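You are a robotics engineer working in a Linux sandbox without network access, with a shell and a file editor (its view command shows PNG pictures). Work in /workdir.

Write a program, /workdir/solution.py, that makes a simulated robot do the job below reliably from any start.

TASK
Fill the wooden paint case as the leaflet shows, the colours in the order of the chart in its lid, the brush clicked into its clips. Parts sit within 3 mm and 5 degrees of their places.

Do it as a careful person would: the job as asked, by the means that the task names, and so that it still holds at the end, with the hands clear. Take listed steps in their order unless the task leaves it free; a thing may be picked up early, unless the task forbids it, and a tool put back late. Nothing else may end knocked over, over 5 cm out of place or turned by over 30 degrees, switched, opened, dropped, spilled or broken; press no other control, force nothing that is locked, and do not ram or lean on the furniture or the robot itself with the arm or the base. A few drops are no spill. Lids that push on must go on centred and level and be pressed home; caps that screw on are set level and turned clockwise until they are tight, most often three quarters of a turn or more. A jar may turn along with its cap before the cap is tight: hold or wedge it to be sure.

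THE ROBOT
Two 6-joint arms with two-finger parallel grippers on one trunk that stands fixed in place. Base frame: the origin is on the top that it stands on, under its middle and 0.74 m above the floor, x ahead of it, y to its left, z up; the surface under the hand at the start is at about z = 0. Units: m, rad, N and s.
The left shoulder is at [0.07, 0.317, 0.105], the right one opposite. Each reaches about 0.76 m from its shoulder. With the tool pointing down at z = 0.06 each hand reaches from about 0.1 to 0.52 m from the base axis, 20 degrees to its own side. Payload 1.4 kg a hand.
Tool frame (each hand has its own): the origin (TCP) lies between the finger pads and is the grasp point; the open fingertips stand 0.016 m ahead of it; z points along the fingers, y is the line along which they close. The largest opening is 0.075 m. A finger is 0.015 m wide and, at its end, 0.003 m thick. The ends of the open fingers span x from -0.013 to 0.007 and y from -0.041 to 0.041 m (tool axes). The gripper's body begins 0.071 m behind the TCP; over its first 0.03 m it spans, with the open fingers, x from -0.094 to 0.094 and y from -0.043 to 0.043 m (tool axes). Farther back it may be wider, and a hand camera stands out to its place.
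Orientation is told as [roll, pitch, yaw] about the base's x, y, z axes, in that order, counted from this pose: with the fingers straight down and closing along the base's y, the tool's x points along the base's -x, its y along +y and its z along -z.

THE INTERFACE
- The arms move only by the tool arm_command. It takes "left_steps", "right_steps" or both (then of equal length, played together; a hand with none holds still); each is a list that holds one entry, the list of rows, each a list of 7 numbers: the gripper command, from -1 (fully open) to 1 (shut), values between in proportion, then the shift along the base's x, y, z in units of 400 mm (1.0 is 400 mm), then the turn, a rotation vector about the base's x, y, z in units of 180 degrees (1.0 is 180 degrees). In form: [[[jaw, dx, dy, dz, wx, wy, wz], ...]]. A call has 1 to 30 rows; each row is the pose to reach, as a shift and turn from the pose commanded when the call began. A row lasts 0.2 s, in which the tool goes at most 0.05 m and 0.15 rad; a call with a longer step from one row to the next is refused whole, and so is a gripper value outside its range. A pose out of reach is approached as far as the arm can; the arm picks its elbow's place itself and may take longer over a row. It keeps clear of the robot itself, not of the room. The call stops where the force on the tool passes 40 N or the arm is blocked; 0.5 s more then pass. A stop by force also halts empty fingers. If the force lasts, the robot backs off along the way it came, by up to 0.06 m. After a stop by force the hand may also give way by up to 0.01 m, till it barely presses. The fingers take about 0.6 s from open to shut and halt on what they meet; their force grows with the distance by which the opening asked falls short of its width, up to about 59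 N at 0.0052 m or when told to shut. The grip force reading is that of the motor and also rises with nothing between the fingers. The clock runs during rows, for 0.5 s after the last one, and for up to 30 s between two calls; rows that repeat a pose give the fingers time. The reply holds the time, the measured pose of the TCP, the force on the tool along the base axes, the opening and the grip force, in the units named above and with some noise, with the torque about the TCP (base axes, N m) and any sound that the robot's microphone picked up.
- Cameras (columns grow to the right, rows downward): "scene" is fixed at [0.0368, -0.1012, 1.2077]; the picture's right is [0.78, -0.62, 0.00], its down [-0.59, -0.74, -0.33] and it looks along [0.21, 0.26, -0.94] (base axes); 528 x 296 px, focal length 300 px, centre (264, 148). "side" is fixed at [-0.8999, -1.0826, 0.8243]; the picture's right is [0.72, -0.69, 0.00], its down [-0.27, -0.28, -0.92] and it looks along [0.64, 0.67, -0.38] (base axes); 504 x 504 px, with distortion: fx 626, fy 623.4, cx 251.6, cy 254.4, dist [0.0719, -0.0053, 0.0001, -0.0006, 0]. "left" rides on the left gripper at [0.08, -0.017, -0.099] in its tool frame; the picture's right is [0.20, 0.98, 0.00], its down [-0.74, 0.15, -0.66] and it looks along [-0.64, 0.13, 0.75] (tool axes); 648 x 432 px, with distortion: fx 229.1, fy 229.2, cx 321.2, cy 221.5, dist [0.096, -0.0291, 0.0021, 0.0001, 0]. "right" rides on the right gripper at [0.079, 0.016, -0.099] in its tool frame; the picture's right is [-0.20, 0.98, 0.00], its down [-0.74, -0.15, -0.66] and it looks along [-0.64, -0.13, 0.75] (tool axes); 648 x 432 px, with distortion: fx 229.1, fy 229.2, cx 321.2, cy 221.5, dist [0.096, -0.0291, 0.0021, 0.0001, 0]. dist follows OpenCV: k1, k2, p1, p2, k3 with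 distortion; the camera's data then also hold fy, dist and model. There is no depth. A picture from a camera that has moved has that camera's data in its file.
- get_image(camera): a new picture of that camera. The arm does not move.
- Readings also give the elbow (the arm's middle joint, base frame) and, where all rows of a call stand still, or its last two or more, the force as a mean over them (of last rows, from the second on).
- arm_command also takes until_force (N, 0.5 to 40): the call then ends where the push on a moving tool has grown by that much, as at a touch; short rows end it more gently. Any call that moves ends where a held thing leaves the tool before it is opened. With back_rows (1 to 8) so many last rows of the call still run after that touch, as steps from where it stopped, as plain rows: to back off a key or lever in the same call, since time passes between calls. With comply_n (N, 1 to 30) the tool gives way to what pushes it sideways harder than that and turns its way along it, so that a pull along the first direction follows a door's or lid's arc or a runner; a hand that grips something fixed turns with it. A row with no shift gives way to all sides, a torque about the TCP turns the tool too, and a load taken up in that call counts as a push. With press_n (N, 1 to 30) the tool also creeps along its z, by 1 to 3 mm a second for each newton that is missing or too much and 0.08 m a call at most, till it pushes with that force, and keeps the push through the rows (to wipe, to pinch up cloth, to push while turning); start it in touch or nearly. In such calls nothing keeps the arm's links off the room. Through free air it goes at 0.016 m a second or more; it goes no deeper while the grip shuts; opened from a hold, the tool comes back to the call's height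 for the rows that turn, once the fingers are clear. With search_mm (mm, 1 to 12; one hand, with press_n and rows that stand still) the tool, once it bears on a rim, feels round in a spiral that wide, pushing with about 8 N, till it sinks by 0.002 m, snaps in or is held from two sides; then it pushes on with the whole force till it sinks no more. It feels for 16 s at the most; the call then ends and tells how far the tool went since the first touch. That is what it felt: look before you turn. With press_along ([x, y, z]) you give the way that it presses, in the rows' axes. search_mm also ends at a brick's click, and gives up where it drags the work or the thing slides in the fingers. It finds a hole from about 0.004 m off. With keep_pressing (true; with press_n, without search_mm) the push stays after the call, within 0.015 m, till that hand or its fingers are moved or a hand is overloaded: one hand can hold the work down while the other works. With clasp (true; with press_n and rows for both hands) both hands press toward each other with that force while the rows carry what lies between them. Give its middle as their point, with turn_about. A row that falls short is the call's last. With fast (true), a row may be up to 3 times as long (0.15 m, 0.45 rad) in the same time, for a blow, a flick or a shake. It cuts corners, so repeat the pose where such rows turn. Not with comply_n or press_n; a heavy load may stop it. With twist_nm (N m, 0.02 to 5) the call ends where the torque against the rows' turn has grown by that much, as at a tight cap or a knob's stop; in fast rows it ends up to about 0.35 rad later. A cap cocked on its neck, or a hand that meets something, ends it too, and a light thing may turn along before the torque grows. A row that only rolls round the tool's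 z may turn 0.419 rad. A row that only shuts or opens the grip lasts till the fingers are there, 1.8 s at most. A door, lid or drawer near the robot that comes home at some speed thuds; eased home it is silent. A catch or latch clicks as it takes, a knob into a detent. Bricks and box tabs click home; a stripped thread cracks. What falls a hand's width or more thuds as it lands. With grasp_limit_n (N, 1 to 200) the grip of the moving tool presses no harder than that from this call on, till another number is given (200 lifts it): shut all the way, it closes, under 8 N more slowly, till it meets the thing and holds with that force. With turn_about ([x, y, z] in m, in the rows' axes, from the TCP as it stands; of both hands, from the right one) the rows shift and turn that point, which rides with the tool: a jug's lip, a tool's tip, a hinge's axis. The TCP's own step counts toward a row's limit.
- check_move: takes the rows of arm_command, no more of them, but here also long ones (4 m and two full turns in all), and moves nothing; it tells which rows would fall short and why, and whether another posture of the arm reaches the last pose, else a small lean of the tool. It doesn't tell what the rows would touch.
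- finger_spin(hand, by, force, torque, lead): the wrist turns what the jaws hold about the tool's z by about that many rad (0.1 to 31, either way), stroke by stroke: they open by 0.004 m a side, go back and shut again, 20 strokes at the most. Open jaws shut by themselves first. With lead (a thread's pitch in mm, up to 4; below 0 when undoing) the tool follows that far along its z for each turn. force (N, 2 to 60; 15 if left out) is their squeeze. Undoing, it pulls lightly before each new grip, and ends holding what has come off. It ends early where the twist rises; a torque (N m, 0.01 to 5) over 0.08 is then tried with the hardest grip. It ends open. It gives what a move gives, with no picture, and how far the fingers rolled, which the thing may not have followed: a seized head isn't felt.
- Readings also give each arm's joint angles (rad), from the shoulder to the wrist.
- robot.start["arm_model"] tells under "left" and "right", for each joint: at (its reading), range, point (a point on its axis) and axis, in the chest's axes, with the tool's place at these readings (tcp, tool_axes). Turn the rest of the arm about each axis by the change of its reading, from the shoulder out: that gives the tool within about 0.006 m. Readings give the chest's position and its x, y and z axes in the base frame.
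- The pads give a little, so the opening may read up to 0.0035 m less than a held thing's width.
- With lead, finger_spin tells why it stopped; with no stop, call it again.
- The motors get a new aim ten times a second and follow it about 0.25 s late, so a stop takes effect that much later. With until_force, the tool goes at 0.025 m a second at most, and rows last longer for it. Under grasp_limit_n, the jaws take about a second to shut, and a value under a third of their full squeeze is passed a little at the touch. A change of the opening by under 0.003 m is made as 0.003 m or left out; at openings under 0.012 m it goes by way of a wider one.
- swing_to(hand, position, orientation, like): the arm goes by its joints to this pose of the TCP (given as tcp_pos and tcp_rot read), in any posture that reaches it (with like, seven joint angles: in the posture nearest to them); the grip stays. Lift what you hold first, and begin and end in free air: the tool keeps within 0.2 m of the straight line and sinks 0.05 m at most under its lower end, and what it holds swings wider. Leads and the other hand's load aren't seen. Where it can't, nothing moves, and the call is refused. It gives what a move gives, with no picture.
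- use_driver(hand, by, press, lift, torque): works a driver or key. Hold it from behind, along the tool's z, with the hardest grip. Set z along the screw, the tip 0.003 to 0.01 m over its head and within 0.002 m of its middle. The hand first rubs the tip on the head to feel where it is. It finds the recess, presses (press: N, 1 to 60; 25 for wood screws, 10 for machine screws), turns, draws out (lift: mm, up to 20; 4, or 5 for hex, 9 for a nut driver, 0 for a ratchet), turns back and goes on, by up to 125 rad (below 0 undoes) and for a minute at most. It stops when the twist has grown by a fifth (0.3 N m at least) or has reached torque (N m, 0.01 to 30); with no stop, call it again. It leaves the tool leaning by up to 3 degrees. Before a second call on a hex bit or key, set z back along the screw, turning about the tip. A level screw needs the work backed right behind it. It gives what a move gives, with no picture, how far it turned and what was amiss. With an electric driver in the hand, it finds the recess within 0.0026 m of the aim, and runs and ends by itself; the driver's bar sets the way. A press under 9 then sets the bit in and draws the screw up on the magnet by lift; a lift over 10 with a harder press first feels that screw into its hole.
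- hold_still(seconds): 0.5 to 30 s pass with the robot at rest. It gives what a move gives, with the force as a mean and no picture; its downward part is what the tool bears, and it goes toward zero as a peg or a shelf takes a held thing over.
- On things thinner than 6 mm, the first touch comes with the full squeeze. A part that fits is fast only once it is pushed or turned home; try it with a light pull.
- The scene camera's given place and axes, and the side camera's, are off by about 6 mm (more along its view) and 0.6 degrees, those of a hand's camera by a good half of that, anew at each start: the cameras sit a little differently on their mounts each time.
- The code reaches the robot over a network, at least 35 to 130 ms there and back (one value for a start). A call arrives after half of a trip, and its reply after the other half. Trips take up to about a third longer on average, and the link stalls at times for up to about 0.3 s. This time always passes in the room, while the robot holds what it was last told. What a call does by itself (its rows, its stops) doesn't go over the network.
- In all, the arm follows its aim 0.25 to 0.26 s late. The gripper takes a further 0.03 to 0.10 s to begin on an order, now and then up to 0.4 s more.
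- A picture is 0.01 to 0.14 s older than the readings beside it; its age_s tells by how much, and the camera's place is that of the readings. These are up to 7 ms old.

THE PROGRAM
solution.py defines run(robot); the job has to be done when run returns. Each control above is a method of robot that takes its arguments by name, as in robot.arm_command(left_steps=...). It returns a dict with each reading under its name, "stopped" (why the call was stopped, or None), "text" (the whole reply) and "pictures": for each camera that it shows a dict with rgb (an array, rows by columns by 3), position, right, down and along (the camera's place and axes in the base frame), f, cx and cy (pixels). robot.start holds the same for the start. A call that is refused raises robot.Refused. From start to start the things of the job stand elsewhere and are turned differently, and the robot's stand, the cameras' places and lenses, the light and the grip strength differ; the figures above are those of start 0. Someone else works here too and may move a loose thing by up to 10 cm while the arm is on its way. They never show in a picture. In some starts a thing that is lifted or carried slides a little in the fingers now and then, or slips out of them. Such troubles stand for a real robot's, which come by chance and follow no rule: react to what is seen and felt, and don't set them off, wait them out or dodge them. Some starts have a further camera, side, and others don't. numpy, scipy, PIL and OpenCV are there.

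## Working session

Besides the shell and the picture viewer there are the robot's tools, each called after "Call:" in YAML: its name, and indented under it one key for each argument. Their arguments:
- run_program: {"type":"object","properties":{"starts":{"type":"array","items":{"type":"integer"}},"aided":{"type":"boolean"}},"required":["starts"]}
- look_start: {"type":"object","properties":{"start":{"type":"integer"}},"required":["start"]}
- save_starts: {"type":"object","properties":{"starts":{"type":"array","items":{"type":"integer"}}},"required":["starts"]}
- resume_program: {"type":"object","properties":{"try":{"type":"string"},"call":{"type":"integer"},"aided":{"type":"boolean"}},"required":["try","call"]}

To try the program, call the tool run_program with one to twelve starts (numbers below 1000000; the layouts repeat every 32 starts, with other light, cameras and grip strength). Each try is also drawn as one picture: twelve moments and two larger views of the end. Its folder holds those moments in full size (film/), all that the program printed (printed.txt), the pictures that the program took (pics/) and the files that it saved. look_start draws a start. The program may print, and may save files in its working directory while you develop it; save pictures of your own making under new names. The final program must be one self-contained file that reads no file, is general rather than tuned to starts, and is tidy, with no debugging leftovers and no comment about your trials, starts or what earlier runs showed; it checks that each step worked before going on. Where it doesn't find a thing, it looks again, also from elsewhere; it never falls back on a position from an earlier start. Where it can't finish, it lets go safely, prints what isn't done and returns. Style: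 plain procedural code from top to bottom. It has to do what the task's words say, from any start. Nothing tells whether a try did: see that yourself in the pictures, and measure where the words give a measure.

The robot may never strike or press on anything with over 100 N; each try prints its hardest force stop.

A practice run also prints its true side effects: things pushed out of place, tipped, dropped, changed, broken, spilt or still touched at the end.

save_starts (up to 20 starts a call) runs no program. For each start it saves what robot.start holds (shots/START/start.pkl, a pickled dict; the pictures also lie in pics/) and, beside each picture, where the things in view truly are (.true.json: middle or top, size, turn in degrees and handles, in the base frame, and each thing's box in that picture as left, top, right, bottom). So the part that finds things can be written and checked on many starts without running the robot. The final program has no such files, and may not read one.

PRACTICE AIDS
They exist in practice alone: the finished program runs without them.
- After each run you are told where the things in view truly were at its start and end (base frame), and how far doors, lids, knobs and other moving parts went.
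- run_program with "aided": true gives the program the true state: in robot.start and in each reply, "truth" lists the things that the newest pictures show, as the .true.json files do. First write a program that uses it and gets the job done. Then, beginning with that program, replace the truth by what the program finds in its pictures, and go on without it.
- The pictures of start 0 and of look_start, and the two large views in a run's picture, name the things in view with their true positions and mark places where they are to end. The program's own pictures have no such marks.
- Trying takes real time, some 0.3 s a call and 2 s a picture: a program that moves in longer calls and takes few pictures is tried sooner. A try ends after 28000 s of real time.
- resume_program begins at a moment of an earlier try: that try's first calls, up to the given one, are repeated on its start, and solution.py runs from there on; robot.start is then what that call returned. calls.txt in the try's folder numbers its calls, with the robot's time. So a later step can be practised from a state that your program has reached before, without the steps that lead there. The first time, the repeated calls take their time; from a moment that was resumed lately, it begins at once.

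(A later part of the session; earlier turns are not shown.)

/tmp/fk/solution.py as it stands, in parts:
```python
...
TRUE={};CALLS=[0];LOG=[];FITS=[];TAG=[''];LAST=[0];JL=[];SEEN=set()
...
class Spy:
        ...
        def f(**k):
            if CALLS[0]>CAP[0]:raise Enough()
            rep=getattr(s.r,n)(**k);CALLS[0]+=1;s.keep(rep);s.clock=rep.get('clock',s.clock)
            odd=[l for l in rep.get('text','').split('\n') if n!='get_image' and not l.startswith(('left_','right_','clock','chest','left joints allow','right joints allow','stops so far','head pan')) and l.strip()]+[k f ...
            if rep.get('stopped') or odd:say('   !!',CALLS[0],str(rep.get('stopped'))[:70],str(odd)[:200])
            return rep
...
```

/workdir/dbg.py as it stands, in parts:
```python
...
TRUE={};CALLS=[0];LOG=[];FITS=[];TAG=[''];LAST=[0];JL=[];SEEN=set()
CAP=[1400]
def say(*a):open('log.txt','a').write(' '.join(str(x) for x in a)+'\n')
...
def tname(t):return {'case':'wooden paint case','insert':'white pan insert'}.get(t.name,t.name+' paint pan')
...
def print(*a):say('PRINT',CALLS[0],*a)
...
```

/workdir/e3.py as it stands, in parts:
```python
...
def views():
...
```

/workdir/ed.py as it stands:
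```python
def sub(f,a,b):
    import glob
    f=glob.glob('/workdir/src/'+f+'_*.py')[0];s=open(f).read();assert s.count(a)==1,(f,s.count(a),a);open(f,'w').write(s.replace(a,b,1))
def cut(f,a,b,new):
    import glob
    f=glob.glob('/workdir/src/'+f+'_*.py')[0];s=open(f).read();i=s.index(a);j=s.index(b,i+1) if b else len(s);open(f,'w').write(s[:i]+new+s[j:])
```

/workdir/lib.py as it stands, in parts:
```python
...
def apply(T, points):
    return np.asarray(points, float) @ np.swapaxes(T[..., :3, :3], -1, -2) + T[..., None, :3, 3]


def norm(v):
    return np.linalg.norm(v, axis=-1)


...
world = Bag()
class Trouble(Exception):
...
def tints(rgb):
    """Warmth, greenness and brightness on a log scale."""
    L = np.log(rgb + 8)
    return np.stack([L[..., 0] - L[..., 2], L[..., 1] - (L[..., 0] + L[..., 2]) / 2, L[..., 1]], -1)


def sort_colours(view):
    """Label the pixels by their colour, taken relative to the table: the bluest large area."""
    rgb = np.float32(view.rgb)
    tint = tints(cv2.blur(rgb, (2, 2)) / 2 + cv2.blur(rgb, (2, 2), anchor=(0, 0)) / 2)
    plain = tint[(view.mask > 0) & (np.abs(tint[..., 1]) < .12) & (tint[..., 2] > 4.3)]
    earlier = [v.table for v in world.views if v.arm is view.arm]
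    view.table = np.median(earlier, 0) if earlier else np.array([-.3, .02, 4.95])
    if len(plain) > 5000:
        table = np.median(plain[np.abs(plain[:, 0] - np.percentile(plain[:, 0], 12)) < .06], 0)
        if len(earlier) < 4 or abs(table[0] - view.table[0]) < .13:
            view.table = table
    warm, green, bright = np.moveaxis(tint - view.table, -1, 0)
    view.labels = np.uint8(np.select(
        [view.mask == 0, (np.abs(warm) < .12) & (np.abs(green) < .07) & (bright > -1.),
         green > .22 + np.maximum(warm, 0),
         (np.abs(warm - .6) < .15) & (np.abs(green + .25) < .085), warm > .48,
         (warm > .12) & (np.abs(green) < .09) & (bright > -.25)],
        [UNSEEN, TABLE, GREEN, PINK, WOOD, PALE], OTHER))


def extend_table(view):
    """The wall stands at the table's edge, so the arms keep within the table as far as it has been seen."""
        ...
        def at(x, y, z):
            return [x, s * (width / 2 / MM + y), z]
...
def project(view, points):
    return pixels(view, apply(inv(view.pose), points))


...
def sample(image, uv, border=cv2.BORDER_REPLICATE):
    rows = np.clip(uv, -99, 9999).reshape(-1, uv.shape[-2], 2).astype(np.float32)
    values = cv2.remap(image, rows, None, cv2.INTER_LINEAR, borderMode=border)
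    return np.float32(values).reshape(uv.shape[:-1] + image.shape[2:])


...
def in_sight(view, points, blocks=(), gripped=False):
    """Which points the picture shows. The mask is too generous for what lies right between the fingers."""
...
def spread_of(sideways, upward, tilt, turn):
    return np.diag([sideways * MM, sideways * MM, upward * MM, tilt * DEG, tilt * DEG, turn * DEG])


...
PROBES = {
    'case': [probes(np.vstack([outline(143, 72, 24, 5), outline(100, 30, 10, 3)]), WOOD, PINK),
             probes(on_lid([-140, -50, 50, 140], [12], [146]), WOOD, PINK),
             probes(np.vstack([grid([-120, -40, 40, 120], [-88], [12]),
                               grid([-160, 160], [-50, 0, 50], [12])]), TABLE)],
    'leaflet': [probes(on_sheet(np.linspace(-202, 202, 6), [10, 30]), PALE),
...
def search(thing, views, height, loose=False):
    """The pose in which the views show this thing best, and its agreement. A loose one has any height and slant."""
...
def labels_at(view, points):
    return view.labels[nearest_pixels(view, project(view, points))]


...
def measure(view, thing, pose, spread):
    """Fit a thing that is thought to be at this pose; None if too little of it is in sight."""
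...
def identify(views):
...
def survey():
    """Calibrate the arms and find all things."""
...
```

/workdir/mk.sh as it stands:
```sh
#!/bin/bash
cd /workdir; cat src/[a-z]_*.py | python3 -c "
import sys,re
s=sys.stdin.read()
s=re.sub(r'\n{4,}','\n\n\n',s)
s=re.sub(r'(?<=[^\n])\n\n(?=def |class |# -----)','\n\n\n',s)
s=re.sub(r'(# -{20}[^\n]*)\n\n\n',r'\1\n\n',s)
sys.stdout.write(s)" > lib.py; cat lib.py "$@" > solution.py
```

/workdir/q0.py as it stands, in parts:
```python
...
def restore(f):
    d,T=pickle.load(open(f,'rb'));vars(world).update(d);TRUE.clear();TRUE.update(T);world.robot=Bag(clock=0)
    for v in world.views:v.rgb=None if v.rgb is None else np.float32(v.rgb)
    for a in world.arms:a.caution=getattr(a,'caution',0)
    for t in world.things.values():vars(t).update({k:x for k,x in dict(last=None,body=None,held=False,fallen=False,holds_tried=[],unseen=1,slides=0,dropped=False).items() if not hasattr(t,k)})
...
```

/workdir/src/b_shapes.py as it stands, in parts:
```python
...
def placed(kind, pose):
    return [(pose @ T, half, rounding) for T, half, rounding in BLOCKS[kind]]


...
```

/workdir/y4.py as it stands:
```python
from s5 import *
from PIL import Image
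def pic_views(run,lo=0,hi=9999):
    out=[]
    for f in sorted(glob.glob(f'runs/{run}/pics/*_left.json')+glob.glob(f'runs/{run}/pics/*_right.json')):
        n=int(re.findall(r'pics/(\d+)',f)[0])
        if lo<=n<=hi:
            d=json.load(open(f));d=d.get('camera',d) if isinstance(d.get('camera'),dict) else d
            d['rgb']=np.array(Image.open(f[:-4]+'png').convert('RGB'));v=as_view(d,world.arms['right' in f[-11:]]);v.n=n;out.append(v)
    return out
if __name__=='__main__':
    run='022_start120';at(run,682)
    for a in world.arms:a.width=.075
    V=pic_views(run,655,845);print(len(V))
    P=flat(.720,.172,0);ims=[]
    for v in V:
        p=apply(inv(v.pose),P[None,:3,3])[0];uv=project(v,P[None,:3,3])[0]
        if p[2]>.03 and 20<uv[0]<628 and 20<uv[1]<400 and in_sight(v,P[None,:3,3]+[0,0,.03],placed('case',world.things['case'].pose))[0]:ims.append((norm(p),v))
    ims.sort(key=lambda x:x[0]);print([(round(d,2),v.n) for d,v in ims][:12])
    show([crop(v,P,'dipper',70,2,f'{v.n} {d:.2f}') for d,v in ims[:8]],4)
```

View /workdir/v/a.png

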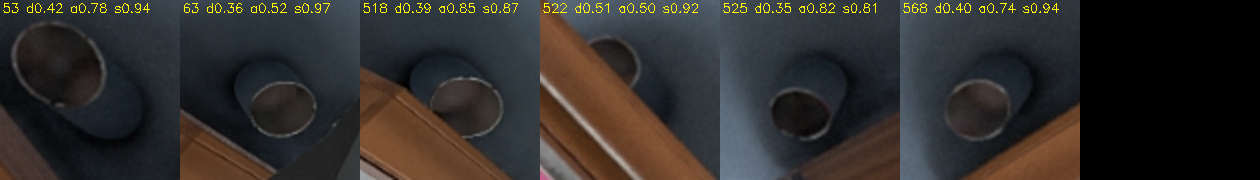

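```bash
cd /workdir && cat > zg.py <<'E'
from zc import *
import sys
np.set_printoptions(precision=2,suppress=True)
# on each survey: hide the 2nd dipper / both present (false candidates), report score and supports
for d in sorted(glob.glob('runs/02[45]_start*'))[int(sys.argv[1])::2]:
    restore(d+'/survey.pkl');V=world.views
    for v in V:v.rgb=np.uint8(v.rgb)
    t=world.things['second dipper'];had=t.pose;out=[]
    probe=Bag(**vars(t));probe.name='third dipper';world.things['third dipper']=probe;probe.pose=None
    for th in(t,probe):
        if th is t:t.pose=None
        pose,sc=search(th,V,0)
        if pose is None:out.append(None);continue
        near=sorted(V,key=lambda view:norm((view.pose-pose)[:3,3]))[:7]
        F=[measure(v,th,pose,spread_of(4,1.5,.5,4)) for v in near];F=[f for f in F if f and f.share>.3]
        out.append((round(float(sc),2),pose[:2,3].round(2).tolist(),sorted([round(float(f.support),2) for f in F])[::-1][:4]))
        if th is t:t.pose=had if had is not None else pose
    print(d[5:],'HAD' if had is not None else 'not',*out)
E
(timeout 560 python3 zg.py 0 > zb0.out 2>&1 & timeout 560 python3 zg.py 1 > zb1.out 2>&1; wait); cat zb0.out zb1.out | cut -c1-200
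```

```text
024_start256 HAD (0.99, [0.6, 0.14], [0.86, 0.84, 0.8]) (0.67, [0.4, 0.03], [0.52, 0.33, 0.32, 0.23])
024_start258 HAD (0.97, [0.54, 0.04], [0.86, 0.56, 0.55]) (0.84, [0.47, 0.47], [0.45, 0.44, 0.34])
024_start260 HAD (0.99, [0.19, 0.17], [0.81, 0.7, 0.62, 0.61]) (0.77, [0.48, 0.36], [0.42, 0.41, 0.38, 0.34])
024_start262 HAD (0.99, [0.1, 0.13], [0.93, 0.66, 0.64, 0.59]) (0.74, [-0.07, -0.01], [])
024_start265 HAD (0.86, [0.5, -0.06], [0.92]) (0.77, [0.51, -0.0], [0.25])
024_start281 not (0.8, [0.41, 0.19], [0.89, 0.88, 0.83, 0.6]) (0.77, [-0.08, 0.03], [])
025_start258 HAD (0.97, [0.54, 0.04], [0.81, 0.67, 0.57]) (0.7, [0.33, 0.79], [0.06])
025_start269 HAD (0.99, [0.17, 0.36], [0.62, 0.61, 0.55, 0.53]) (0.81, [0.34, 0.74], [0.09])
025_start278 HAD (0.99, [0.36, 0.3], [0.94, 0.86, 0.78, 0.78]) (0.79, [0.26, 0.73], [0.08])
025_start283 HAD (0.98, [0.37, 0.62], [0.62]) (0.73, [0.26, 0.78], [0.23])
025_start285 HAD (0.97, [0.37, 0.46], [0.86, 0.86, 0.77, 0.75]) (0.69, [0.22, 0.75], [0.08])
025_start287 not (0.75, [0.5, -0.04], [0.33, 0.24]) (0.8, [0.47, -0.06], [0.12])
024_start257 HAD (0.98, [0.41, 0.56], [0.86, 0.86, 0.81]) (0.8, [0.27, 0.6], [0.42, 0.31, 0.31])
024_start259 HAD (0.96, [0.58, 0.15], [0.88, 0.84, 0.77, 0.77]) (0.77, [0.45, -0.04], [0.2, 0.09])
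024_start261 HAD (0.97, [0.09, 0.12], [0.86, 0.58, 0.58, 0.57]) (0.8, [0.48, 0.05], [0.15])
024_start263 HAD (0.99, [0.41, 0.37], [0.97, 0.93, 0.91, 0.91]) (0.94, [0.51, 0.18], [0.45])
024_start280 not (0.87, [0.72, 0.17], [0.69]) (0.76, [0.74, 0.46], [0.45, 0.36, 0.34, 0.34])
024_start282 HAD (0.99, [0.31, 0.7], [0.8, 0.76, 0.73]) (0.71, [0.54, 0.18], [0.43, 0.32, 0.21, 0.2])
025_start262 HAD (0.99, [0.1, 0.13], [0.77, 0.7, 0.69, 0.55]) (0.71, [-0.06, 0.08], [0.27])
025_start275 HAD (0.98, [0.06, 0.12], [0.84, 0.64, 0.63, 0.59]) (0.77, [0.25, 0.75], [0.08])
025_start280 not (0.75, [0.75, 0.45], [0.39, 0.39, 0.36, 0.34]) (0.73, [0.69, 0.24], [])
025_start284 HAD (0.98, [0.57, 0.15], [0.92, 0.88]) (0.74, [0.13, 0.74], [0.12])
025_start286 HAD (0.99, [0.25, 0.62], [0.83, 0.77]) (0.73, [0.4, 0.45], [0.45, 0.39])
025_start290 HAD (0.99, [0.54, 0.04], [0.94, 0.89, 0.81, 0.78]) (0.67, [0.68, 0.26], [0.39, 0.12])
```

```bash
cd /workdir && cat > zh.py <<'E'
from zc import *
np.set_printoptions(precision=2,suppress=True)
for run,c in(('025_start287',592),('024_start281',None)):
    if c:at(run,c);T=world.things['second dipper'].pose;restore(f'runs/{run}/survey.pkl')
    else:restore(f'runs/{run}/survey.pkl');T=search(world.things['second dipper'],world.views,0)[0]
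    t=world.things['second dipper']
    for k,v in enumerate(world.views):
        if not in_sight(v,T[None,:3,3]+[0,0,.03],placed('case',world.things['case'].pose))[0]:continue
        f=measure(v,t,T,spread_of(4,1.5,.5,4))
        if not f or f.support<.6:continue
        print(run,k,round(f.support,2),'table',v.table)
        for p,al in PROBES['dipper']:
            P=apply(f.place,p);ti=tints(sample(v.rgb,project(v,P)))-v.table
            print('    ',labels_at(v,P),np.percentile(ti,[15,50,85],axis=0).T.round(2).tolist())
E
python3 zh.py | cut -c1-200
```

```text
025_start287 18 0.94 table [-0.25  0.    4.7 ]
     [6 6 6 6 6 6 6 6 6 6 6 6 3 6 6 6] [[0.32, 0.38, 0.48], [-0.07, -0.04, -0.01], [-1.38, -1.1, -0.97]]
     [1 1 1 1 1 1 6 6 6 6 1 1] [[-0.08, -0.02, 0.04], [-0.02, 0.0, 0.04], [-1.46, -0.94, -0.82]]
025_start287 21 0.97 table [-0.28  0.01  4.8 ]
     [6 6 6 6 6 6 6 6 6 6 6 6 3 3 6 6] [[0.35, 0.41, 0.45], [-0.04, -0.03, -0.01], [-1.16, -0.94, -0.83]]
     [6 6 6 6 1 1 6 6 6 6 6 6] [[-0.06, -0.01, 0.07], [-0.02, 0.0, 0.02], [-1.24, -1.08, -0.97]]
024_start281 19 0.89 table [-0.15  0.01  4.68]
     [6 2 2 2 6 6 6 6 6 6 6 6 6 6 6 6] [[0.26, 0.33, 0.38], [-0.02, 0.0, 0.04], [-0.84, -0.61, -0.21]]
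     [6 6 6 1 1 1 1 1 6 6 6 6] [[0.0, 0.04, 0.14], [-0.0, 0.01, 0.02], [-1.31, -1.13, -0.43]]
024_start281 20 0.86 table [-0.16  0.01  4.66]
     [2 2 0 0 0 0 0 6 6 6 6 6 6 0 6 6] [[0.25, 0.34, 0.38], [-0.02, -0.0, 0.02], [-0.89, -0.76, -0.43]]
     [6 6 0 0 0 0 0 1 1 6 6 6] [[0.03, 0.08, 0.27], [-0.02, 0.0, 0.02], [-1.24, -0.75, -0.41]]
```

```bash
cd /workdir && python3 - <<'E'
from ed import *
sub('e','(bright > -1.)','(bright > -1.6)')
E
./mk.sh; cat > zi.py <<'E'
from zc import *
import sys
np.set_printoptions(precision=2,suppress=True)
# redo identification on every saved survey with the current labels; compare with what was found then
for d in sorted(glob.glob('runs/02[045]_start*'))[int(sys.argv[1])::2]:
    restore(d+'/survey.pkl');V=world.views;was={n:t.pose for n,t in world.things.items()};world.views=[];reach=world.table_reach.copy()
    for v in V:
        v.rgb=np.uint8(v.rgb);vars(v).pop('pans',None);sort_colours(v);world.views.append(v);extend_table(v)
    for n,t in world.things.items():
        if n not in('leaflet','case'):t.pose=None;t.last=None;t.body=None
    identify(V);identify(V);out=[]
    D=[was[n] for n in('first dipper','second dipper') if was[n] is not None]
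    for n,t in world.things.items():
        if t.pose is None:out.append('MISSING '+n+('' if was[n] is None else '!!'))
        elif t.kind=='dipper':
            if not any(norm((t.pose-x)[:2,3])<.01 for x in D):out.append(f'new {n} {t.pose[:2,3]}')
        elif was[n] is None:out.append(f'new {n} {t.pose[:2,3]} {TRUE.get(tname(t),{}).get("centre")}')
        elif norm((t.pose-was[n])[:2,3])>.01:out.append(f'MOVED {n} {t.pose[:2,3]} {was[n][:2,3]}')
    print(d[5:],'reach+%.3f'%(world.table_reach-reach).max(),out,flush=True)
E
(timeout 570 python3 zi.py 0 > zb0.out 2>&1 & timeout 570 python3 zi.py 1 > zb1.out 2>&1; wait); cat zb0.out zb1.out | grep -v 'reach+0.00[0-9] \[\]' | cut -c1-220; cat zb0.out zb1.out | wc -l
```

```text
020_start40 reach+0.002 ['new red [ 0.27 -0.52] [0.274, -0.523, 0.008]', 'MOVED eraser [ 0.53 -0.13] [ 0.27 -0.52]']
020_start46 reach+0.000 ['new first dipper [0.49 0.22]']
020_start48 reach+0.000 ['MOVED gold [ 0.54 -0.02] [ 0.55 -0.03]']
024_start256 reach+0.016 []
024_start265 reach+0.000 ['MISSING beige']
024_start281 reach+0.004 ['new second dipper [0.41 0.19]']
025_start258 reach+0.013 []
025_start287 reach+0.002 ['new second dipper [ 0.5  -0.01]']
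020_start42 reach+0.008 ['MISSING beige', 'new brown [0.46 0.14] [0.446, 0.15, 0.008]']
020_start47 reach+0.000 ['MOVED gold [0.5 0.4] [0.49 0.39]']
024_start259 reach+0.005 ['new teal [0.47 0.13] [0.479, 0.125, 0.008]']
024_start280 reach+0.002 ['new rest [0.74 0.31] None', 'new second dipper [0.72 0.17]', 'new brush [0.74 0.31] None']
024_start282 reach+0.000 ['new blue [0.21 0.79] [0.245, 0.778, 0.008]']
025_start280 reach+0.002 ['MISSING rest', 'new gold [0.62 0.34] [0.606, 0.352, 0.008]', 'MISSING second dipper', 'MISSING brush']
025_start284 reach+0.033 []
36
```

```bash
cd /workdir && cat > zj.py <<'E'
from zc import *
np.set_printoptions(precision=3,suppress=True)
for d in ('025_start284','024_start256','025_start258','020_start42','024_start259'):
    restore(f'runs/{d}/survey.pkl');V=world.views;R=[]
    for new in(0,1):
        world.table_reach=np.zeros(13);world.views=[]
        for v in V:
            v.rgb=np.uint8(v.rgb)
            if new:sort_colours(v)
            world.views.append(v);extend_table(v)
        R.append(world.table_reach)
    print(d,(R[1]-R[0]).round(3).tolist())
E
python3 zj.py
```

```text
025_start284 [0.0, 0.0, 0.0, 0.0, 0.0, 0.0, 0.0, 0.0, 0.0, 0.0, 0.0, 0.0, 0.0]
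024_start256 [0.0, 0.0, 0.0, 0.0, 0.0, 0.0, 0.0, 0.0, 0.0, 0.0, 0.0, 0.0, 0.0]
025_start258 [0.0, 0.0, 0.0, 0.0, 0.0, 0.0, 0.0, 0.0, 0.0, 0.0, 0.0, 0.0, 0.0]
020_start42 [0.0, 0.0, 0.0, 0.0, 0.0, 0.0, 0.0, 0.0, 0.0, 0.0, 0.0, 0.0, 0.0]
024_start259 [0.0, 0.0, 0.0, 0.0, 0.0, 0.0, 0.0, 0.0, 0.0, 0.0, 0.0, 0.0, 0.0]
```

```bash
cd /workdir; ./mk.sh dbg.py && cp solution.py /tmp/fk/ && rm -rf src_026 && cp -r src src_026 && cd /tmp/fk && rm -f log.txt && sed -i 's/CAP=\[1400\]/CAP=[110]/' solution.py && timeout 560 python3 fake.py 19 > out.txt 2>&1; tail -n 3 out.txt; grep -E 'PRINT|CRASH|CAP' log.txt | uniq | head; cd /workdir; rm -rf runs/01[0-8]_start*/pics runs/01[0-8]_start*/film
```

```text
59.391141414642334
PRINT 101 the case cannot be found
CAP
```

Call:
run_program:
  starts: [300,301,302,303,304,305,306,307,308,309,311,312]
  aided: true

```text
start 300: the program ran to its end; ended at 1191 s after 592 calls; force stops 0; side effects: none; picture: runs/026_start300/film.png
truly, at the start (base frame, m): wooden paint case middle [0.409, 0.093, 0.013], turned 4.0 degrees; white pan insert middle [0.535, -0.346, 0.016], turned 64.0 degrees; yellow paint pan middle [0.268, 0.493, 0.008], turned -65.0 degrees; orange paint pan middle [0.177, -0.217, 0.008], turned 108.0 degrees; red paint pan middle [0.434, -0.047, 0.008], turned -42.0 degrees; pink paint pan middle [0.485, 0.486, 0.008], turned -149.0 degrees; purple paint pan middle [0.308, -0.063, 0.008], turned 125.0 degrees; blue paint pan middle [0.43, 0.369, 0.008], turned 171.0 degrees; teal paint pan middle [0.226, 0.216, 0.008], turned -102.0 degrees; green paint pan middle [0.343, -0.323, 0.008], turned -17.0 degrees; gold paint pan middle [0.35, 0.533, 0.008], turned -1.0 degrees; beige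 paint pan middle [0.213, 0.477, 0.008], turned -1.0 degrees; brown paint pan middle [0.531, -0.066, 0.008], turned 138.0 degrees; grey paint pan middle [0.149, 0.338, 0.008], turned -148.0 degrees; black paint pan middle [0.094, 0.144, 0.008], turned -81.0 degrees; white paint pan middle [0.334, -0.144, 0.008], turned 63.0 degrees
truly, at the end (base frame, m): wooden paint case middle [0.409, 0.093, 0.013], turned 4.0 degrees; white pan insert middle [0.376, 0.092, 0.023], turned -176.0 degrees; yellow paint pan middle [0.284, 0.123, 0.018], turned 4.0 degrees; orange paint pan middle [0.313, 0.125, 0.018], turned 4.0 degrees; red paint pan middle [0.343, 0.127, 0.018], turned 4.0 degrees; pink paint pan middle [0.373, 0.129, 0.018], turned -176.0 degrees; purple paint pan middle [0.403, 0.132, 0.018], turned -176.0 degrees; blue paint pan middle [0.433, 0.134, 0.018], turned -176.0 degrees; teal paint pan middle [0.463, 0.136, 0.018], turned -176.0 degrees; green paint pan middle [0.289, 0.047, 0.018], turned 4.0 degrees; gold paint pan middle [0.319, 0.049, 0.018], turned 4.0 degrees; beige paint pan middle [0.349, 0.052, 0.018], turned 4.0 degrees; brown paint pan middle [0.379, 0.053, 0.018], turned -175.0 degrees; grey paint pan middle [0.408, 0.056, 0.018], turned -176.0 degrees; black paint pan middle [0.438, 0.058, 0.018], turned -176.0 degrees; white paint pan middle [0.468, 0.06, 0.018], turned -176.0 degrees

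start 301: the program ran to its end; ended at 1425 s after 809 calls; force stops 0; side effects: none; picture: runs/026_start301/film.png
truly, at the start (base frame, m): wooden paint case middle [0.557, -0.015, 0.013], turned 13.0 degrees; white pan insert middle [0.605, -0.267, 0.016], turned 151.0 degrees; yellow paint pan middle [0.326, 0.466, 0.008], turned -177.0 degrees; orange paint pan middle [0.296, -0.195, 0.008], turned 92.0 degrees; red paint pan middle [0.183, -0.226, 0.008], turned 166.0 degrees; pink paint pan middle [0.444, 0.41, 0.008], turned 57.0 degrees; purple paint pan middle [0.339, -0.102, 0.008], turned 159.0 degrees; blue paint pan middle [0.249, 0.052, 0.008], turned 7.0 degrees; teal paint pan middle [0.346, 0.272, 0.008], turned 123.0 degrees; green paint pan middle [0.244, -0.278, 0.008], turned -34.0 degrees; gold paint pan middle [0.118, 0.046, 0.008], turned 173.0 degrees; beige paint pan middle [0.204, 0.242, 0.008], turned -95.0 degrees; brown paint pan middle [0.231, -0.02, 0.008], turned 27.0 degrees; grey paint pan middle [0.341, 0.406, 0.008], turned -116.0 degrees; black paint pan middle [0.256, 0.34, 0.008], turned -148.0 degrees; white paint pan middle [0.432, -0.385, 0.008], turned 178.0 degrees
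truly, at the end (base frame, m): wooden paint case middle [0.522, -0.029, 0.013], turned 11.0 degrees; white pan insert middle [0.49, -0.034, 0.023], turned -169.0 degrees; yellow paint pan middle [0.394, -0.014, 0.018], turned -169.0 degrees; orange paint pan middle [0.423, -0.008, 0.018], turned 11.0 degrees; red paint pan middle [0.453, -0.002, 0.018], turned 11.0 degrees; pink paint pan middle [0.482, 0.003, 0.018], turned 11.0 degrees; purple paint pan middle [0.512, 0.009, 0.018], turned -169.0 degrees; blue paint pan middle [0.541, 0.015, 0.018], turned 11.0 degrees; teal paint pan middle [0.571, 0.02, 0.018], turned -169.0 degrees; green paint pan middle [0.409, -0.089, 0.018], turned 11.0 degrees; gold paint pan middle [0.438, -0.083, 0.018], turned -169.0 degrees; beige paint pan middle [0.468, -0.077, 0.018], turned -169.0 degrees; brown paint pan middle [0.497, -0.071, 0.018], turned 11.0 degrees; grey paint pan middle [0.527, -0.065, 0.018], turned 11.0 degrees; black paint pan middle [0.556, -0.06, 0.018], turned -169.0 degrees; white paint pan middle [0.586, -0.054, 0.018], turned -169.0 degrees

start 302: the program ran to its end; ended at 1532 s after 763 calls; force stops 0; side effects: none; picture: runs/026_start302/film.png
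truly, at the start (base frame, m): wooden paint case middle [0.341, 0.096, 0.013], turned -84.0 degrees; white pan insert middle [0.564, -0.216, 0.016], turned -67.0 degrees; yellow paint pan middle [0.363, 0.411, 0.008], turned -54.0 degrees; orange paint pan middle [0.377, -0.173, 0.008], turned -70.0 degrees; red paint pan middle [0.563, 0.003, 0.008], turned -168.0 degrees; pink paint pan middle [0.531, 0.113, 0.008], turned -45.0 degrees; purple paint pan middle [0.292, -0.295, 0.008], turned -87.0 degrees; blue paint pan middle [0.174, 0.274, 0.008], turned -56.0 degrees; teal paint pan middle [0.355, 0.54, 0.008], turned -3.0 degrees; green paint pan middle [0.476, 0.009, 0.008], turned -54.0 degrees; gold paint pan middle [0.182, 0.119, 0.008], turned 110.0 degrees; beige paint pan middle [0.346, 0.303, 0.008], turned 136.0 degrees; brown paint pan middle [0.128, -0.008, 0.008], turned 151.0 degrees; grey paint pan middle [0.485, 0.556, 0.008], turned 10.0 degrees; black paint pan middle [0.167, 0.333, 0.008], turned -11.0 degrees; white paint pan middle [0.308, -0.197, 0.008], turned -148.0 degrees
truly, at the end (base frame, m): wooden paint case middle [0.319, 0.126, 0.013], turned -84.0 degrees; white pan insert middle [0.316, 0.159, 0.023], turned -84.0 degrees; yellow paint pan middle [0.344, 0.252, 0.018], turned 96.0 degrees; orange paint pan middle [0.347, 0.223, 0.018], turned -84.0 degrees; red paint pan middle [0.35, 0.193, 0.018], turned -84.0 degrees; pink paint pan middle [0.353, 0.163, 0.018], turned -84.0 degrees; purple paint pan middle [0.356, 0.133, 0.018], turned 96.0 degrees; blue paint pan middle [0.359, 0.103, 0.018], turned 96.0 degrees; teal paint pan middle [0.363, 0.073, 0.018], turned -84.0 degrees; green paint pan middle [0.268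, 0.244, 0.018], turned 96.0 degrees; gold paint pan middle [0.272, 0.215, 0.018], turned 96.0 degrees; beige paint pan middle [0.275, 0.184, 0.018], turned 96.0 degrees; brown paint pan middle [0.278, 0.155, 0.018], turned 96.0 degrees; grey paint pan middle [0.281, 0.125, 0.018], turned -84.0 degrees; black paint pan middle [0.284, 0.095, 0.018], turned 96.0 degrees; white paint pan middle [0.287, 0.065, 0.018], turned -84.0 degrees

start 303: the program ran to its end; ended at 1302 s after 694 calls; force stops 0; side effects: none; picture: runs/026_start303/film.png
truly, at the start (base frame, m): wooden paint case middle [0.536, -0.014, 0.013], turned -173.0 degrees; white pan insert middle [0.553, -0.382, 0.016], turned -163.0 degrees; yellow paint pan middle [0.362, 0.141, 0.008], turned 178.0 degrees; orange paint pan middle [0.166, -0.052, 0.008], turned 83.0 degrees; red paint pan middle [0.13, 0.016, 0.008], turned -57.0 degrees; pink paint pan middle [0.422, 0.201, 0.008], turned 15.0 degrees; purple paint pan middle [0.241, -0.009, 0.008], turned 168.0 degrees; blue paint pan middle [0.358, 0.33, 0.008], turned -72.0 degrees; teal paint pan middle [0.064, 0.111, 0.008], turned 125.0 degrees; green paint pan middle [0.237, -0.283, 0.008], turned 127.0 degrees; gold paint pan middle [0.486, 0.403, 0.008], turned 154.0 degrees; beige paint pan middle [0.28, 0.109, 0.008], turned 96.0 degrees; brown paint pan middle [0.204, 0.066, 0.008], turned 27.0 degrees; grey paint pan middle [0.236, 0.269, 0.008], turned 19.0 degrees; black paint pan middle [0.29, 0.388, 0.008], turned 87.0 degrees; white paint pan middle [0.475, -0.176, 0.008], turned 128.0 degrees
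truly, at the end (base frame, m): wooden paint case middle [0.512, 0.023, 0.013], turned -170.0 degrees; white pan insert middle [0.544, 0.029, 0.023], turned -170.0 degrees; yellow paint pan middle [0.639, 0.007, 0.018], turned -170.0 degrees; orange paint pan middle [0.61, 0.002, 0.018], turned 10.0 degrees; red paint pan middle [0.58, -0.003, 0.018], turned -170.0 degrees; pink paint pan middle [0.55, -0.008, 0.018], turned 10.0 degrees; purple paint pan middle [0.521, -0.013, 0.018], turned -170.0 degrees; blue paint pan middle [0.491, -0.019, 0.018], turned 10.0 degrees; teal paint pan middle [0.461, -0.024, 0.018], turned 10.0 degrees; green paint pan middle [0.626, 0.081, 0.018], turned -170.0 degrees; gold paint pan middle [0.597, 0.077, 0.018], turned -170.0 degrees; beige paint pan middle [0.567, 0.072, 0.018], turned 10.0 degrees; brown paint pan middle [0.537, 0.067, 0.018], turned 10.0 degrees; grey paint pan middle [0.507, 0.062, 0.018], turned 10.0 degrees; black paint pan middle [0.478, 0.056, 0.018], turned 10.0 degrees; white paint pan middle [0.449, 0.052, 0.018], turned -170.0 degrees

start 304: the program ran to its end; ended at 1302 s after 658 calls; force stops 0; side effects: none; picture: runs/026_start304/film.png
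truly, at the start (base frame, m): wooden paint case middle [0.355, -0.131, 0.013], turned -86.0 degrees; white pan insert middle [0.477, -0.539, 0.016], turned -48.0 degrees; yellow paint pan middle [0.262, 0.206, 0.008], turned -151.0 degrees; orange paint pan middle [0.143, -0.048, 0.008], turned -5.0 degrees; red paint pan middle [0.208, -0.44, 0.008], turned -178.0 degrees; pink paint pan middle [0.241, 0.263, 0.008], turned -112.0 degrees; purple paint pan middle [0.318, -0.354, 0.008], turned 25.0 degrees; blue paint pan middle [0.381, 0.088, 0.008], turned 75.0 degrees; teal paint pan middle [0.193, 0.179, 0.008], turned 72.0 degrees; green paint pan middle [0.423, -0.322, 0.008], turned -41.0 degrees; gold paint pan middle [0.54, -0.029, 0.008], turned -46.0 degrees; beige paint pan middle [0.179, 0.039, 0.008], turned 66.0 degrees; brown paint pan middle [0.547, -0.2, 0.008], turned -67.0 degrees; grey paint pan middle [0.366, 0.206, 0.008], turned -168.0 degrees; black paint pan middle [0.333, 0.279, 0.008], turned 6.0 degrees; white paint pan middle [0.155, -0.495, 0.008], turned -52.0 degrees
truly, at the end (base frame, m): wooden paint case middle [0.355, -0.131, 0.013], turned -86.0 degrees; white pan insert middle [0.353, -0.099, 0.023], turned -86.0 degrees; yellow paint pan middle [0.385, -0.007, 0.018], turned 94.0 degrees; orange paint pan middle [0.387, -0.036, 0.018], turned -86.0 degrees; red paint pan middle [0.389, -0.066, 0.018], turned -86.0 degrees; pink paint pan middle [0.391, -0.097, 0.018], turned 94.0 degrees; purple paint pan middle [0.394, -0.127, 0.018], turned 94.0 degrees; blue paint pan middle [0.396, -0.156, 0.018], turned 94.0 degrees; teal paint pan middle [0.398, -0.186, 0.018], turned 94.0 degrees; green paint pan middle [0.309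, -0.012, 0.018], turned 94.0 degrees; gold paint pan middle [0.311, -0.042, 0.018], turned -86.0 degrees; beige paint pan middle [0.313, -0.072, 0.018], turned 94.0 degrees; brown paint pan middle [0.316, -0.102, 0.018], turned -86.0 degrees; grey paint pan middle [0.318, -0.131, 0.018], turned 94.0 degrees; black paint pan middle [0.32, -0.162, 0.018], turned -87.0 degrees; white paint pan middle [0.322, -0.191, 0.018], turned 94.0 degrees

start 305: the program ran to its end; ended at 1247 s after 636 calls; force stops 0; side effects: none; picture: runs/026_start305/film.png
truly, at the start (base frame, m): wooden paint case middle [0.322, 0.227, 0.013], turned -27.0 degrees; white pan insert middle [0.466, -0.038, 0.016], turned -88.0 degrees; yellow paint pan middle [0.289, 0.734, 0.008], turned 21.0 degrees; orange paint pan middle [0.252, 0.024, 0.008], turned -44.0 degrees; red paint pan middle [0.236, -0.04, 0.008], turned 97.0 degrees; pink paint pan middle [0.432, 0.43, 0.008], turned 69.0 degrees; purple paint pan middle [0.54, 0.224, 0.008], turned -25.0 degrees; blue paint pan middle [0.382, 0.508, 0.008], turned -73.0 degrees; teal paint pan middle [0.305, 0.522, 0.008], turned 62.0 degrees; green paint pan middle [0.482, -0.216, 0.008], turned 87.0 degrees; gold paint pan middle [0.23, 0.652, 0.008], turned 142.0 degrees; beige paint pan middle [0.33, 0.636, 0.008], turned 80.0 degrees; brown paint pan middle [0.341, -0.114, 0.008], turned -153.0 degrees; grey paint pan middle [0.222, 0.454, 0.008], turned -1.0 degrees; black paint pan middle [0.326, 0.443, 0.008], turned -146.0 degrees; white paint pan middle [0.587, -0.03, 0.008], turned -61.0 degrees
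truly, at the end (base frame, m): wooden paint case middle [0.322, 0.23, 0.013], turned -29.0 degrees; white pan insert middle [0.294, 0.245, 0.023], turned -28.0 degrees; yellow paint pan middle [0.233, 0.322, 0.018], turned -29.0 degrees; orange paint pan middle [0.26, 0.307, 0.018], turned -28.0 degrees; red paint pan middle [0.286, 0.293, 0.018], turned 152.0 degrees; pink paint pan middle [0.313, 0.279, 0.018], turned 152.0 degrees; purple paint pan middle [0.339, 0.265, 0.018], turned -28.0 degrees; blue paint pan middle [0.366, 0.25, 0.018], turned 152.0 degrees; teal paint pan middle [0.392, 0.236, 0.018], turned -28.0 degrees; green paint pan middle [0.197, 0.254, 0.018], turned 152.0 degrees; gold paint pan middle [0.224, 0.241, 0.018], turned 152.0 degrees; beige paint pan middle [0.25, 0.226, 0.018], turned -28.0 degrees; brown paint pan middle [0.277, 0.212, 0.018], turned 152.0 degrees; grey paint pan middle [0.303, 0.198, 0.018], turned -28.0 degrees; black paint pan middle [0.329, 0.183, 0.018], turned 151.0 degrees; white paint pan middle [0.356, 0.169, 0.018], turned -28.0 degrees

start 306: the program ran to its end; ended at 1218 s after 611 calls; force stops 0; side effects: none; picture: runs/026_start306/film.png
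truly, at the start (base frame, m): wooden paint case middle [0.298, -0.127, 0.013], turned -86.0 degrees; white pan insert middle [0.58, -0.145, 0.016], turned 62.0 degrees; yellow paint pan middle [0.139, 0.297, 0.008], turned -98.0 degrees; orange paint pan middle [0.419, -0.323, 0.008], turned 77.0 degrees; red paint pan middle [0.147, -0.074, 0.008], turned 72.0 degrees; pink paint pan middle [0.233, 0.116, 0.008], turned -147.0 degrees; purple paint pan middle [0.484, -0.361, 0.008], turned 170.0 degrees; blue paint pan middle [0.32, 0.17, 0.008], turned -92.0 degrees; teal paint pan middle [0.194, 0.218, 0.008], turned -129.0 degrees; green paint pan middle [0.169, -0.364, 0.008], turned -120.0 degrees; gold paint pan middle [0.506, 0.124, 0.008], turned -49.0 degrees; beige paint pan middle [0.501, 0.232, 0.008], turned -149.0 degrees; brown paint pan middle [0.494, -0.423, 0.008], turned 67.0 degrees; grey paint pan middle [0.134, 0.008, 0.008], turned -28.0 degrees; black paint pan middle [0.377, 0.306, 0.008], turned 154.0 degrees; white paint pan middle [0.376, -0.534, 0.008], turned 146.0 degrees
truly, at the end (base frame, m): wooden paint case middle [0.298, -0.127, 0.013], turned -86.0 degrees; white pan insert middle [0.295, -0.096, 0.023], turned 94.0 degrees; yellow paint pan middle [0.327, -0.003, 0.018], turned -86.0 degrees; orange paint pan middle [0.329, -0.033, 0.018], turned 94.0 degrees; red paint pan middle [0.331, -0.063, 0.018], turned 94.0 degrees; pink paint pan middle [0.333, -0.093, 0.018], turned -86.0 degrees; purple paint pan middle [0.335, -0.123, 0.018], turned -86.0 degrees; blue paint pan middle [0.337, -0.153, 0.018], turned -86.0 degrees; teal paint pan middle [0.339, -0.183, 0.018], turned 93.0 degrees; green paint pan middle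 [0.251, -0.009, 0.018], turned -86.0 degrees; gold paint pan middle [0.253, -0.039, 0.018], turned -86.0 degrees; beige paint pan middle [0.256, -0.068, 0.018], turned 94.0 degrees; brown paint pan middle [0.258, -0.098, 0.018], turned -86.0 degrees; grey paint pan middle [0.26, -0.128, 0.018], turned 94.0 degrees; black paint pan middle [0.262, -0.158, 0.018], turned 94.0 degrees; white paint pan middle [0.264, -0.188, 0.018], turned -86.0 degrees

start 307: the program ran to its end; ended at 1444 s after 809 calls; force stops 0; side effects: none; picture: runs/026_start307/film.png
truly, at the start (base frame, m): wooden paint case middle [0.534, 0.04, 0.013], turned -87.0 degrees; white pan insert middle [0.52, -0.289, 0.016], turned -68.0 degrees; yellow paint pan middle [0.295, 0.265, 0.008], turned -92.0 degrees; orange paint pan middle [0.369, -0.241, 0.008], turned 0.0 degrees; red paint pan middle [0.27, -0.247, 0.008], turned -149.0 degrees; pink paint pan middle [0.285, 0.044, 0.008], turned -71.0 degrees; purple paint pan middle [0.313, -0.093, 0.008], turned -110.0 degrees; blue paint pan middle [0.399, 0.063, 0.008], turned 104.0 degrees; teal paint pan middle [0.131, 0.051, 0.008], turned 88.0 degrees; green paint pan middle [0.187, -0.052, 0.008], turned -33.0 degrees; gold paint pan middle [0.182, 0.513, 0.008], turned -27.0 degrees; beige paint pan middle [0.289, 0.415, 0.008], turned 5.0 degrees; brown paint pan middle [0.377, -0.069, 0.008], turned -140.0 degrees; grey paint pan middle [0.369, 0.46, 0.008], turned 162.0 degrees; black paint pan middle [0.331, 0.168, 0.008], turned -73.0 degrees; white paint pan middle [0.239, 0.15, 0.008], turned -178.0 degrees
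truly, at the end (base frame, m): wooden paint case middle [0.534, 0.041, 0.013], turned -87.0 degrees; white pan insert middle [0.532, 0.073, 0.023], turned -87.0 degrees; yellow paint pan middle [0.565, 0.165, 0.018], turned -87.0 degrees; orange paint pan middle [0.567, 0.136, 0.018], turned 93.0 degrees; red paint pan middle [0.568, 0.106, 0.018], turned -87.0 degrees; pink paint pan middle [0.57, 0.076, 0.018], turned -87.0 degrees; purple paint pan middle [0.571, 0.046, 0.018], turned -87.0 degrees; blue paint pan middle [0.573, 0.016, 0.018], turned 93.0 degrees; teal paint pan middle [0.574, -0.014, 0.018], turned 93.0 degrees; green paint pan middle [0.489, 0.161, 0.018], turned -87.0 degrees; gold paint pan middle [0.491, 0.132, 0.018], turned -87.0 degrees; beige paint pan middle [0.492, 0.101, 0.018], turned -87.0 degrees; brown paint pan middle [0.494, 0.072, 0.018], turned 93.0 degrees; grey paint pan middle [0.495, 0.042, 0.018], turned 93.0 degrees; black paint pan middle [0.497, 0.011, 0.018], turned -87.0 degrees; white paint pan middle [0.499, -0.018, 0.018], turned 93.0 degrees

start 308: the program ran to its end; ended at 1338 s after 714 calls; force stops 0; side effects: none; picture: runs/026_start308/film.png
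truly, at the start (base frame, m): wooden paint case middle [0.346, -0.193, 0.013], turned -77.0 degrees; white pan insert middle [0.588, -0.243, 0.016], turned 73.0 degrees; yellow paint pan middle [0.331, 0.074, 0.008], turned 99.0 degrees; orange paint pan middle [0.286, -0.454, 0.008], turned -127.0 degrees; red paint pan middle [0.459, -0.443, 0.008], turned -68.0 degrees; pink paint pan middle [0.158, 0.121, 0.008], turned -97.0 degrees; purple paint pan middle [0.193, -0.443, 0.008], turned 85.0 degrees; blue paint pan middle [0.246, 0.141, 0.008], turned -158.0 degrees; teal paint pan middle [0.142, 0.243, 0.008], turned -173.0 degrees; green paint pan middle [0.417, -0.498, 0.008], turned -43.0 degrees; gold paint pan middle [0.419, 0.285, 0.008], turned 131.0 degrees; beige paint pan middle [0.451, 0.207, 0.008], turned 71.0 degrees; brown paint pan middle [0.17, -0.124, 0.008], turned 3.0 degrees; grey paint pan middle [0.497, -0.082, 0.008], turned 179.0 degrees; black paint pan middle [0.106, -0.019, 0.008], turned 46.0 degrees; white paint pan middle [0.392, -0.418, 0.008], turned -130.0 degrees
truly, at the end (base frame, m): wooden paint case middle [0.346, -0.193, 0.013], turned -77.0 degrees; white pan insert middle [0.339, -0.161, 0.023], turned -77.0 degrees; yellow paint pan middle [0.355, -0.065, 0.018], turned 104.0 degrees; orange paint pan middle [0.362, -0.094, 0.018], turned -76.0 degrees; red paint pan middle [0.369, -0.123, 0.018], turned -76.0 degrees; pink paint pan middle [0.376, -0.152, 0.018], turned -76.0 degrees; purple paint pan middle [0.383, -0.181, 0.018], turned 104.0 degrees; blue paint pan middle [0.39, -0.211, 0.018], turned 104.0 degrees; teal paint pan middle [0.397, -0.24, 0.018], turned 104.0 degrees; green paint pan middle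 [0.281, -0.083, 0.018], turned 104.0 degrees; gold paint pan middle [0.288, -0.112, 0.018], turned 103.0 degrees; beige paint pan middle [0.295, -0.141, 0.018], turned -76.0 degrees; brown paint pan middle [0.302, -0.17, 0.018], turned 104.0 degrees; grey paint pan middle [0.309, -0.2, 0.018], turned -76.0 degrees; black paint pan middle [0.316, -0.229, 0.018], turned 104.0 degrees; white paint pan middle [0.323, -0.257, 0.018], turned -76.0 degrees

start 309: the program ran to its end; ended at 1281 s after 686 calls; force stops 0; side effects: none; picture: runs/026_start309/film.png
truly, at the start (base frame, m): wooden paint case middle [0.445, -0.088, 0.013], turned -179.0 degrees; white pan insert middle [0.441, -0.523, 0.016], turned 78.0 degrees; yellow paint pan middle [0.32, 0.149, 0.008], turned -54.0 degrees; orange paint pan middle [0.547, -0.266, 0.008], turned 25.0 degrees; red paint pan middle [0.28, -0.339, 0.008], turned -23.0 degrees; pink paint pan middle [0.1, -0.043, 0.008], turned -177.0 degrees; purple paint pan middle [0.133, -0.37, 0.008], turned -18.0 degrees; blue paint pan middle [0.2, -0.028, 0.008], turned -26.0 degrees; teal paint pan middle [0.202, -0.097, 0.008], turned -28.0 degrees; green paint pan middle [0.299, -0.251, 0.008], turned 92.0 degrees; gold paint pan middle [0.235, 0.126, 0.008], turned 100.0 degrees; beige paint pan middle [0.068, 0.137, 0.008], turned -137.0 degrees; brown paint pan middle [0.2, -0.393, 0.008], turned 49.0 degrees; grey paint pan middle [0.274, 0.235, 0.008], turned 167.0 degrees; black paint pan middle [0.439, 0.266, 0.008], turned -19.0 degrees; white paint pan middle [0.241, -0.194, 0.008], turned 135.0 degrees
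truly, at the end (base frame, m): wooden paint case middle [0.445, -0.088, 0.013], turned -179.0 degrees; white pan insert middle [0.476, -0.087, 0.023], turned -179.0 degrees; yellow paint pan middle [0.567, -0.124, 0.018], turned -180.0 degrees; red paint pan middle [0.507, -0.125, 0.018], turned 1.0 degrees; pink paint pan middle [0.477, -0.126, 0.018], turned 0.0 degrees; purple paint pan middle [0.447, -0.126, 0.018], turned 1.0 degrees; blue paint pan middle [0.417, -0.126, 0.018], turned 0.0 degrees; teal paint pan middle [0.387, -0.127, 0.018], turned 1.0 degrees; green paint pan middle [0.566, -0.048, 0.018], turned 1.0 degrees; gold paint pan middle [0.536, -0.049, 0.018], turned 1.0 degrees; beige paint pan middle [0.506, -0.049, 0.018], turned -179.0 degrees; brown paint pan middle [0.476, -0.049, 0.018], turned 1.0 degrees; grey paint pan middle [0.446, -0.05, 0.018], turned -180.0 degrees; black paint pan middle [0.415, -0.051, 0.018], turned 1.0 degrees; white paint pan middle [0.386, -0.051, 0.018], turned 1.0 degrees; water dipper middle [0.335, -0.135, 0.024], turned -115.0 degrees

start 311: the program ran to its end; ended at 1439 s after 792 calls; force stops 0; side effects: none; picture: runs/026_start311/film.png
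truly, at the start (base frame, m): wooden paint case middle [0.335, -0.222, 0.013], turned -87.0 degrees; white pan insert middle [0.593, -0.515, 0.016], turned 75.0 degrees; yellow paint pan middle [0.403, 0.19, 0.008], turned 112.0 degrees; orange paint pan middle [0.442, -0.418, 0.008], turned 143.0 degrees; red paint pan middle [0.14, -0.484, 0.008], turned -116.0 degrees; pink paint pan middle [0.499, -0.149, 0.008], turned -38.0 degrees; purple paint pan middle [0.215, -0.323, 0.008], turned -174.0 degrees; blue paint pan middle [0.085, -0.019, 0.008], turned -154.0 degrees; teal paint pan middle [0.325, 0.182, 0.008], turned 44.0 degrees; green paint pan middle [0.264, -0.445, 0.008], turned -120.0 degrees; gold paint pan middle [0.24, -0.008, 0.008], turned 22.0 degrees; beige paint pan middle [0.09, -0.116, 0.008], turned 85.0 degrees; brown paint pan middle [0.339, -0.421, 0.008], turned 159.0 degrees; grey paint pan middle [0.412, 0.247, 0.008], turned 173.0 degrees; black paint pan middle [0.25, 0.133, 0.008], turned -68.0 degrees; water dipper middle [0.073, 0.151, 0.017], turned -105.0 degrees
truly, at the end (base frame, m): wooden paint case middle [0.299, -0.224, 0.013], turned -85.0 degrees; white pan insert middle [0.295, -0.192, 0.023], turned 95.0 degrees; yellow paint pan middle [0.325, -0.098, 0.018], turned 95.0 degrees; orange paint pan middle [0.328, -0.128, 0.018], turned -85.0 degrees; red paint pan middle [0.33, -0.158, 0.018], turned 95.0 degrees; pink paint pan middle [0.333, -0.188, 0.018], turned -85.0 degrees; purple paint pan middle [0.335, -0.218, 0.018], turned -85.0 degrees; blue paint pan middle [0.338, -0.248, 0.018], turned 95.0 degrees; teal paint pan middle [0.34, -0.278, 0.018], turned -85.0 degrees; green paint pan middle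 [0.249, -0.105, 0.018], turned -85.0 degrees; gold paint pan middle [0.252, -0.135, 0.018], turned 95.0 degrees; beige paint pan middle [0.254, -0.165, 0.018], turned 95.0 degrees; brown paint pan middle [0.257, -0.195, 0.018], turned 95.0 degrees; grey paint pan middle [0.26, -0.225, 0.018], turned 95.0 degrees; black paint pan middle [0.262, -0.255, 0.018], turned -85.0 degrees; white paint pan middle [0.265, -0.284, 0.018], turned 95.0 degrees

start 312: the program ran to its end; ended at 1805 s after 866 calls; force stops 0; side effects: none; picture: runs/026_start312/film.png
truly, at the start (base frame, m): wooden paint case middle [0.433, 0.256, 0.013], turned -63.0 degrees; white pan insert middle [0.259, -0.175, 0.016], turned -71.0 degrees; yellow paint pan middle [0.361, 0.576, 0.008], turned -51.0 degrees; orange paint pan middle [0.22, 0.238, 0.008], turned -151.0 degrees; red paint pan middle [0.188, 0.359, 0.008], turned 85.0 degrees; pink paint pan middle [0.63, 0.163, 0.008], turned -163.0 degrees; purple paint pan middle [0.129, 0.077, 0.008], turned 130.0 degrees; blue paint pan middle [0.537, 0.484, 0.008], turned 13.0 degrees; teal paint pan middle [0.635, 0.478, 0.008], turned -48.0 degrees; green paint pan middle [0.438, -0.017, 0.008], turned 121.0 degrees; gold paint pan middle [0.606, 0.352, 0.008], turned -155.0 degrees; beige paint pan middle [0.437, 0.629, 0.008], turned -49.0 degrees; brown paint pan middle [0.267, 0.031, 0.008], turned -140.0 degrees; grey paint pan middle [0.52, 0.423, 0.008], turned -123.0 degrees; black paint pan middle [0.759, 0.471, 0.008], turned -108.0 degrees; white paint pan middle [0.335, 0.062, 0.008], turned 89.0 degrees
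truly, at the end (base frame, m): wooden paint case middle [0.404, 0.285, 0.013], turned -61.0 degrees; white pan insert middle [0.388, 0.312, 0.023], turned -61.0 degrees; yellow paint pan middle [0.378, 0.409, 0.018], turned -61.0 degrees; orange paint pan middle [0.393, 0.383, 0.018], turned -61.0 degrees; red paint pan middle [0.407, 0.357, 0.018], turned -61.0 degrees; pink paint pan middle [0.422, 0.33, 0.018], turned 119.0 degrees; purple paint pan middle [0.436, 0.304, 0.018], turned 119.0 degrees; blue paint pan middle [0.451, 0.278, 0.018], turned -61.0 degrees; teal paint pan middle [0.466, 0.252, 0.018], turned -61.0 degrees; green paint pan middle [0.311, 0.372, 0.018], turned -61.0 degrees; gold paint pan middle [0.326, 0.346, 0.018], turned 119.0 degrees; beige paint pan middle [0.341, 0.32, 0.018], turned -61.0 degrees; brown paint pan middle [0.355, 0.293, 0.018], turned 119.0 degrees; grey paint pan middle [0.37, 0.267, 0.018], turned 119.0 degrees; black paint pan middle [0.385, 0.241, 0.018], turned -61.0 degrees; white paint pan middle [0.399, 0.215, 0.018], turned 119.0 degrees
```

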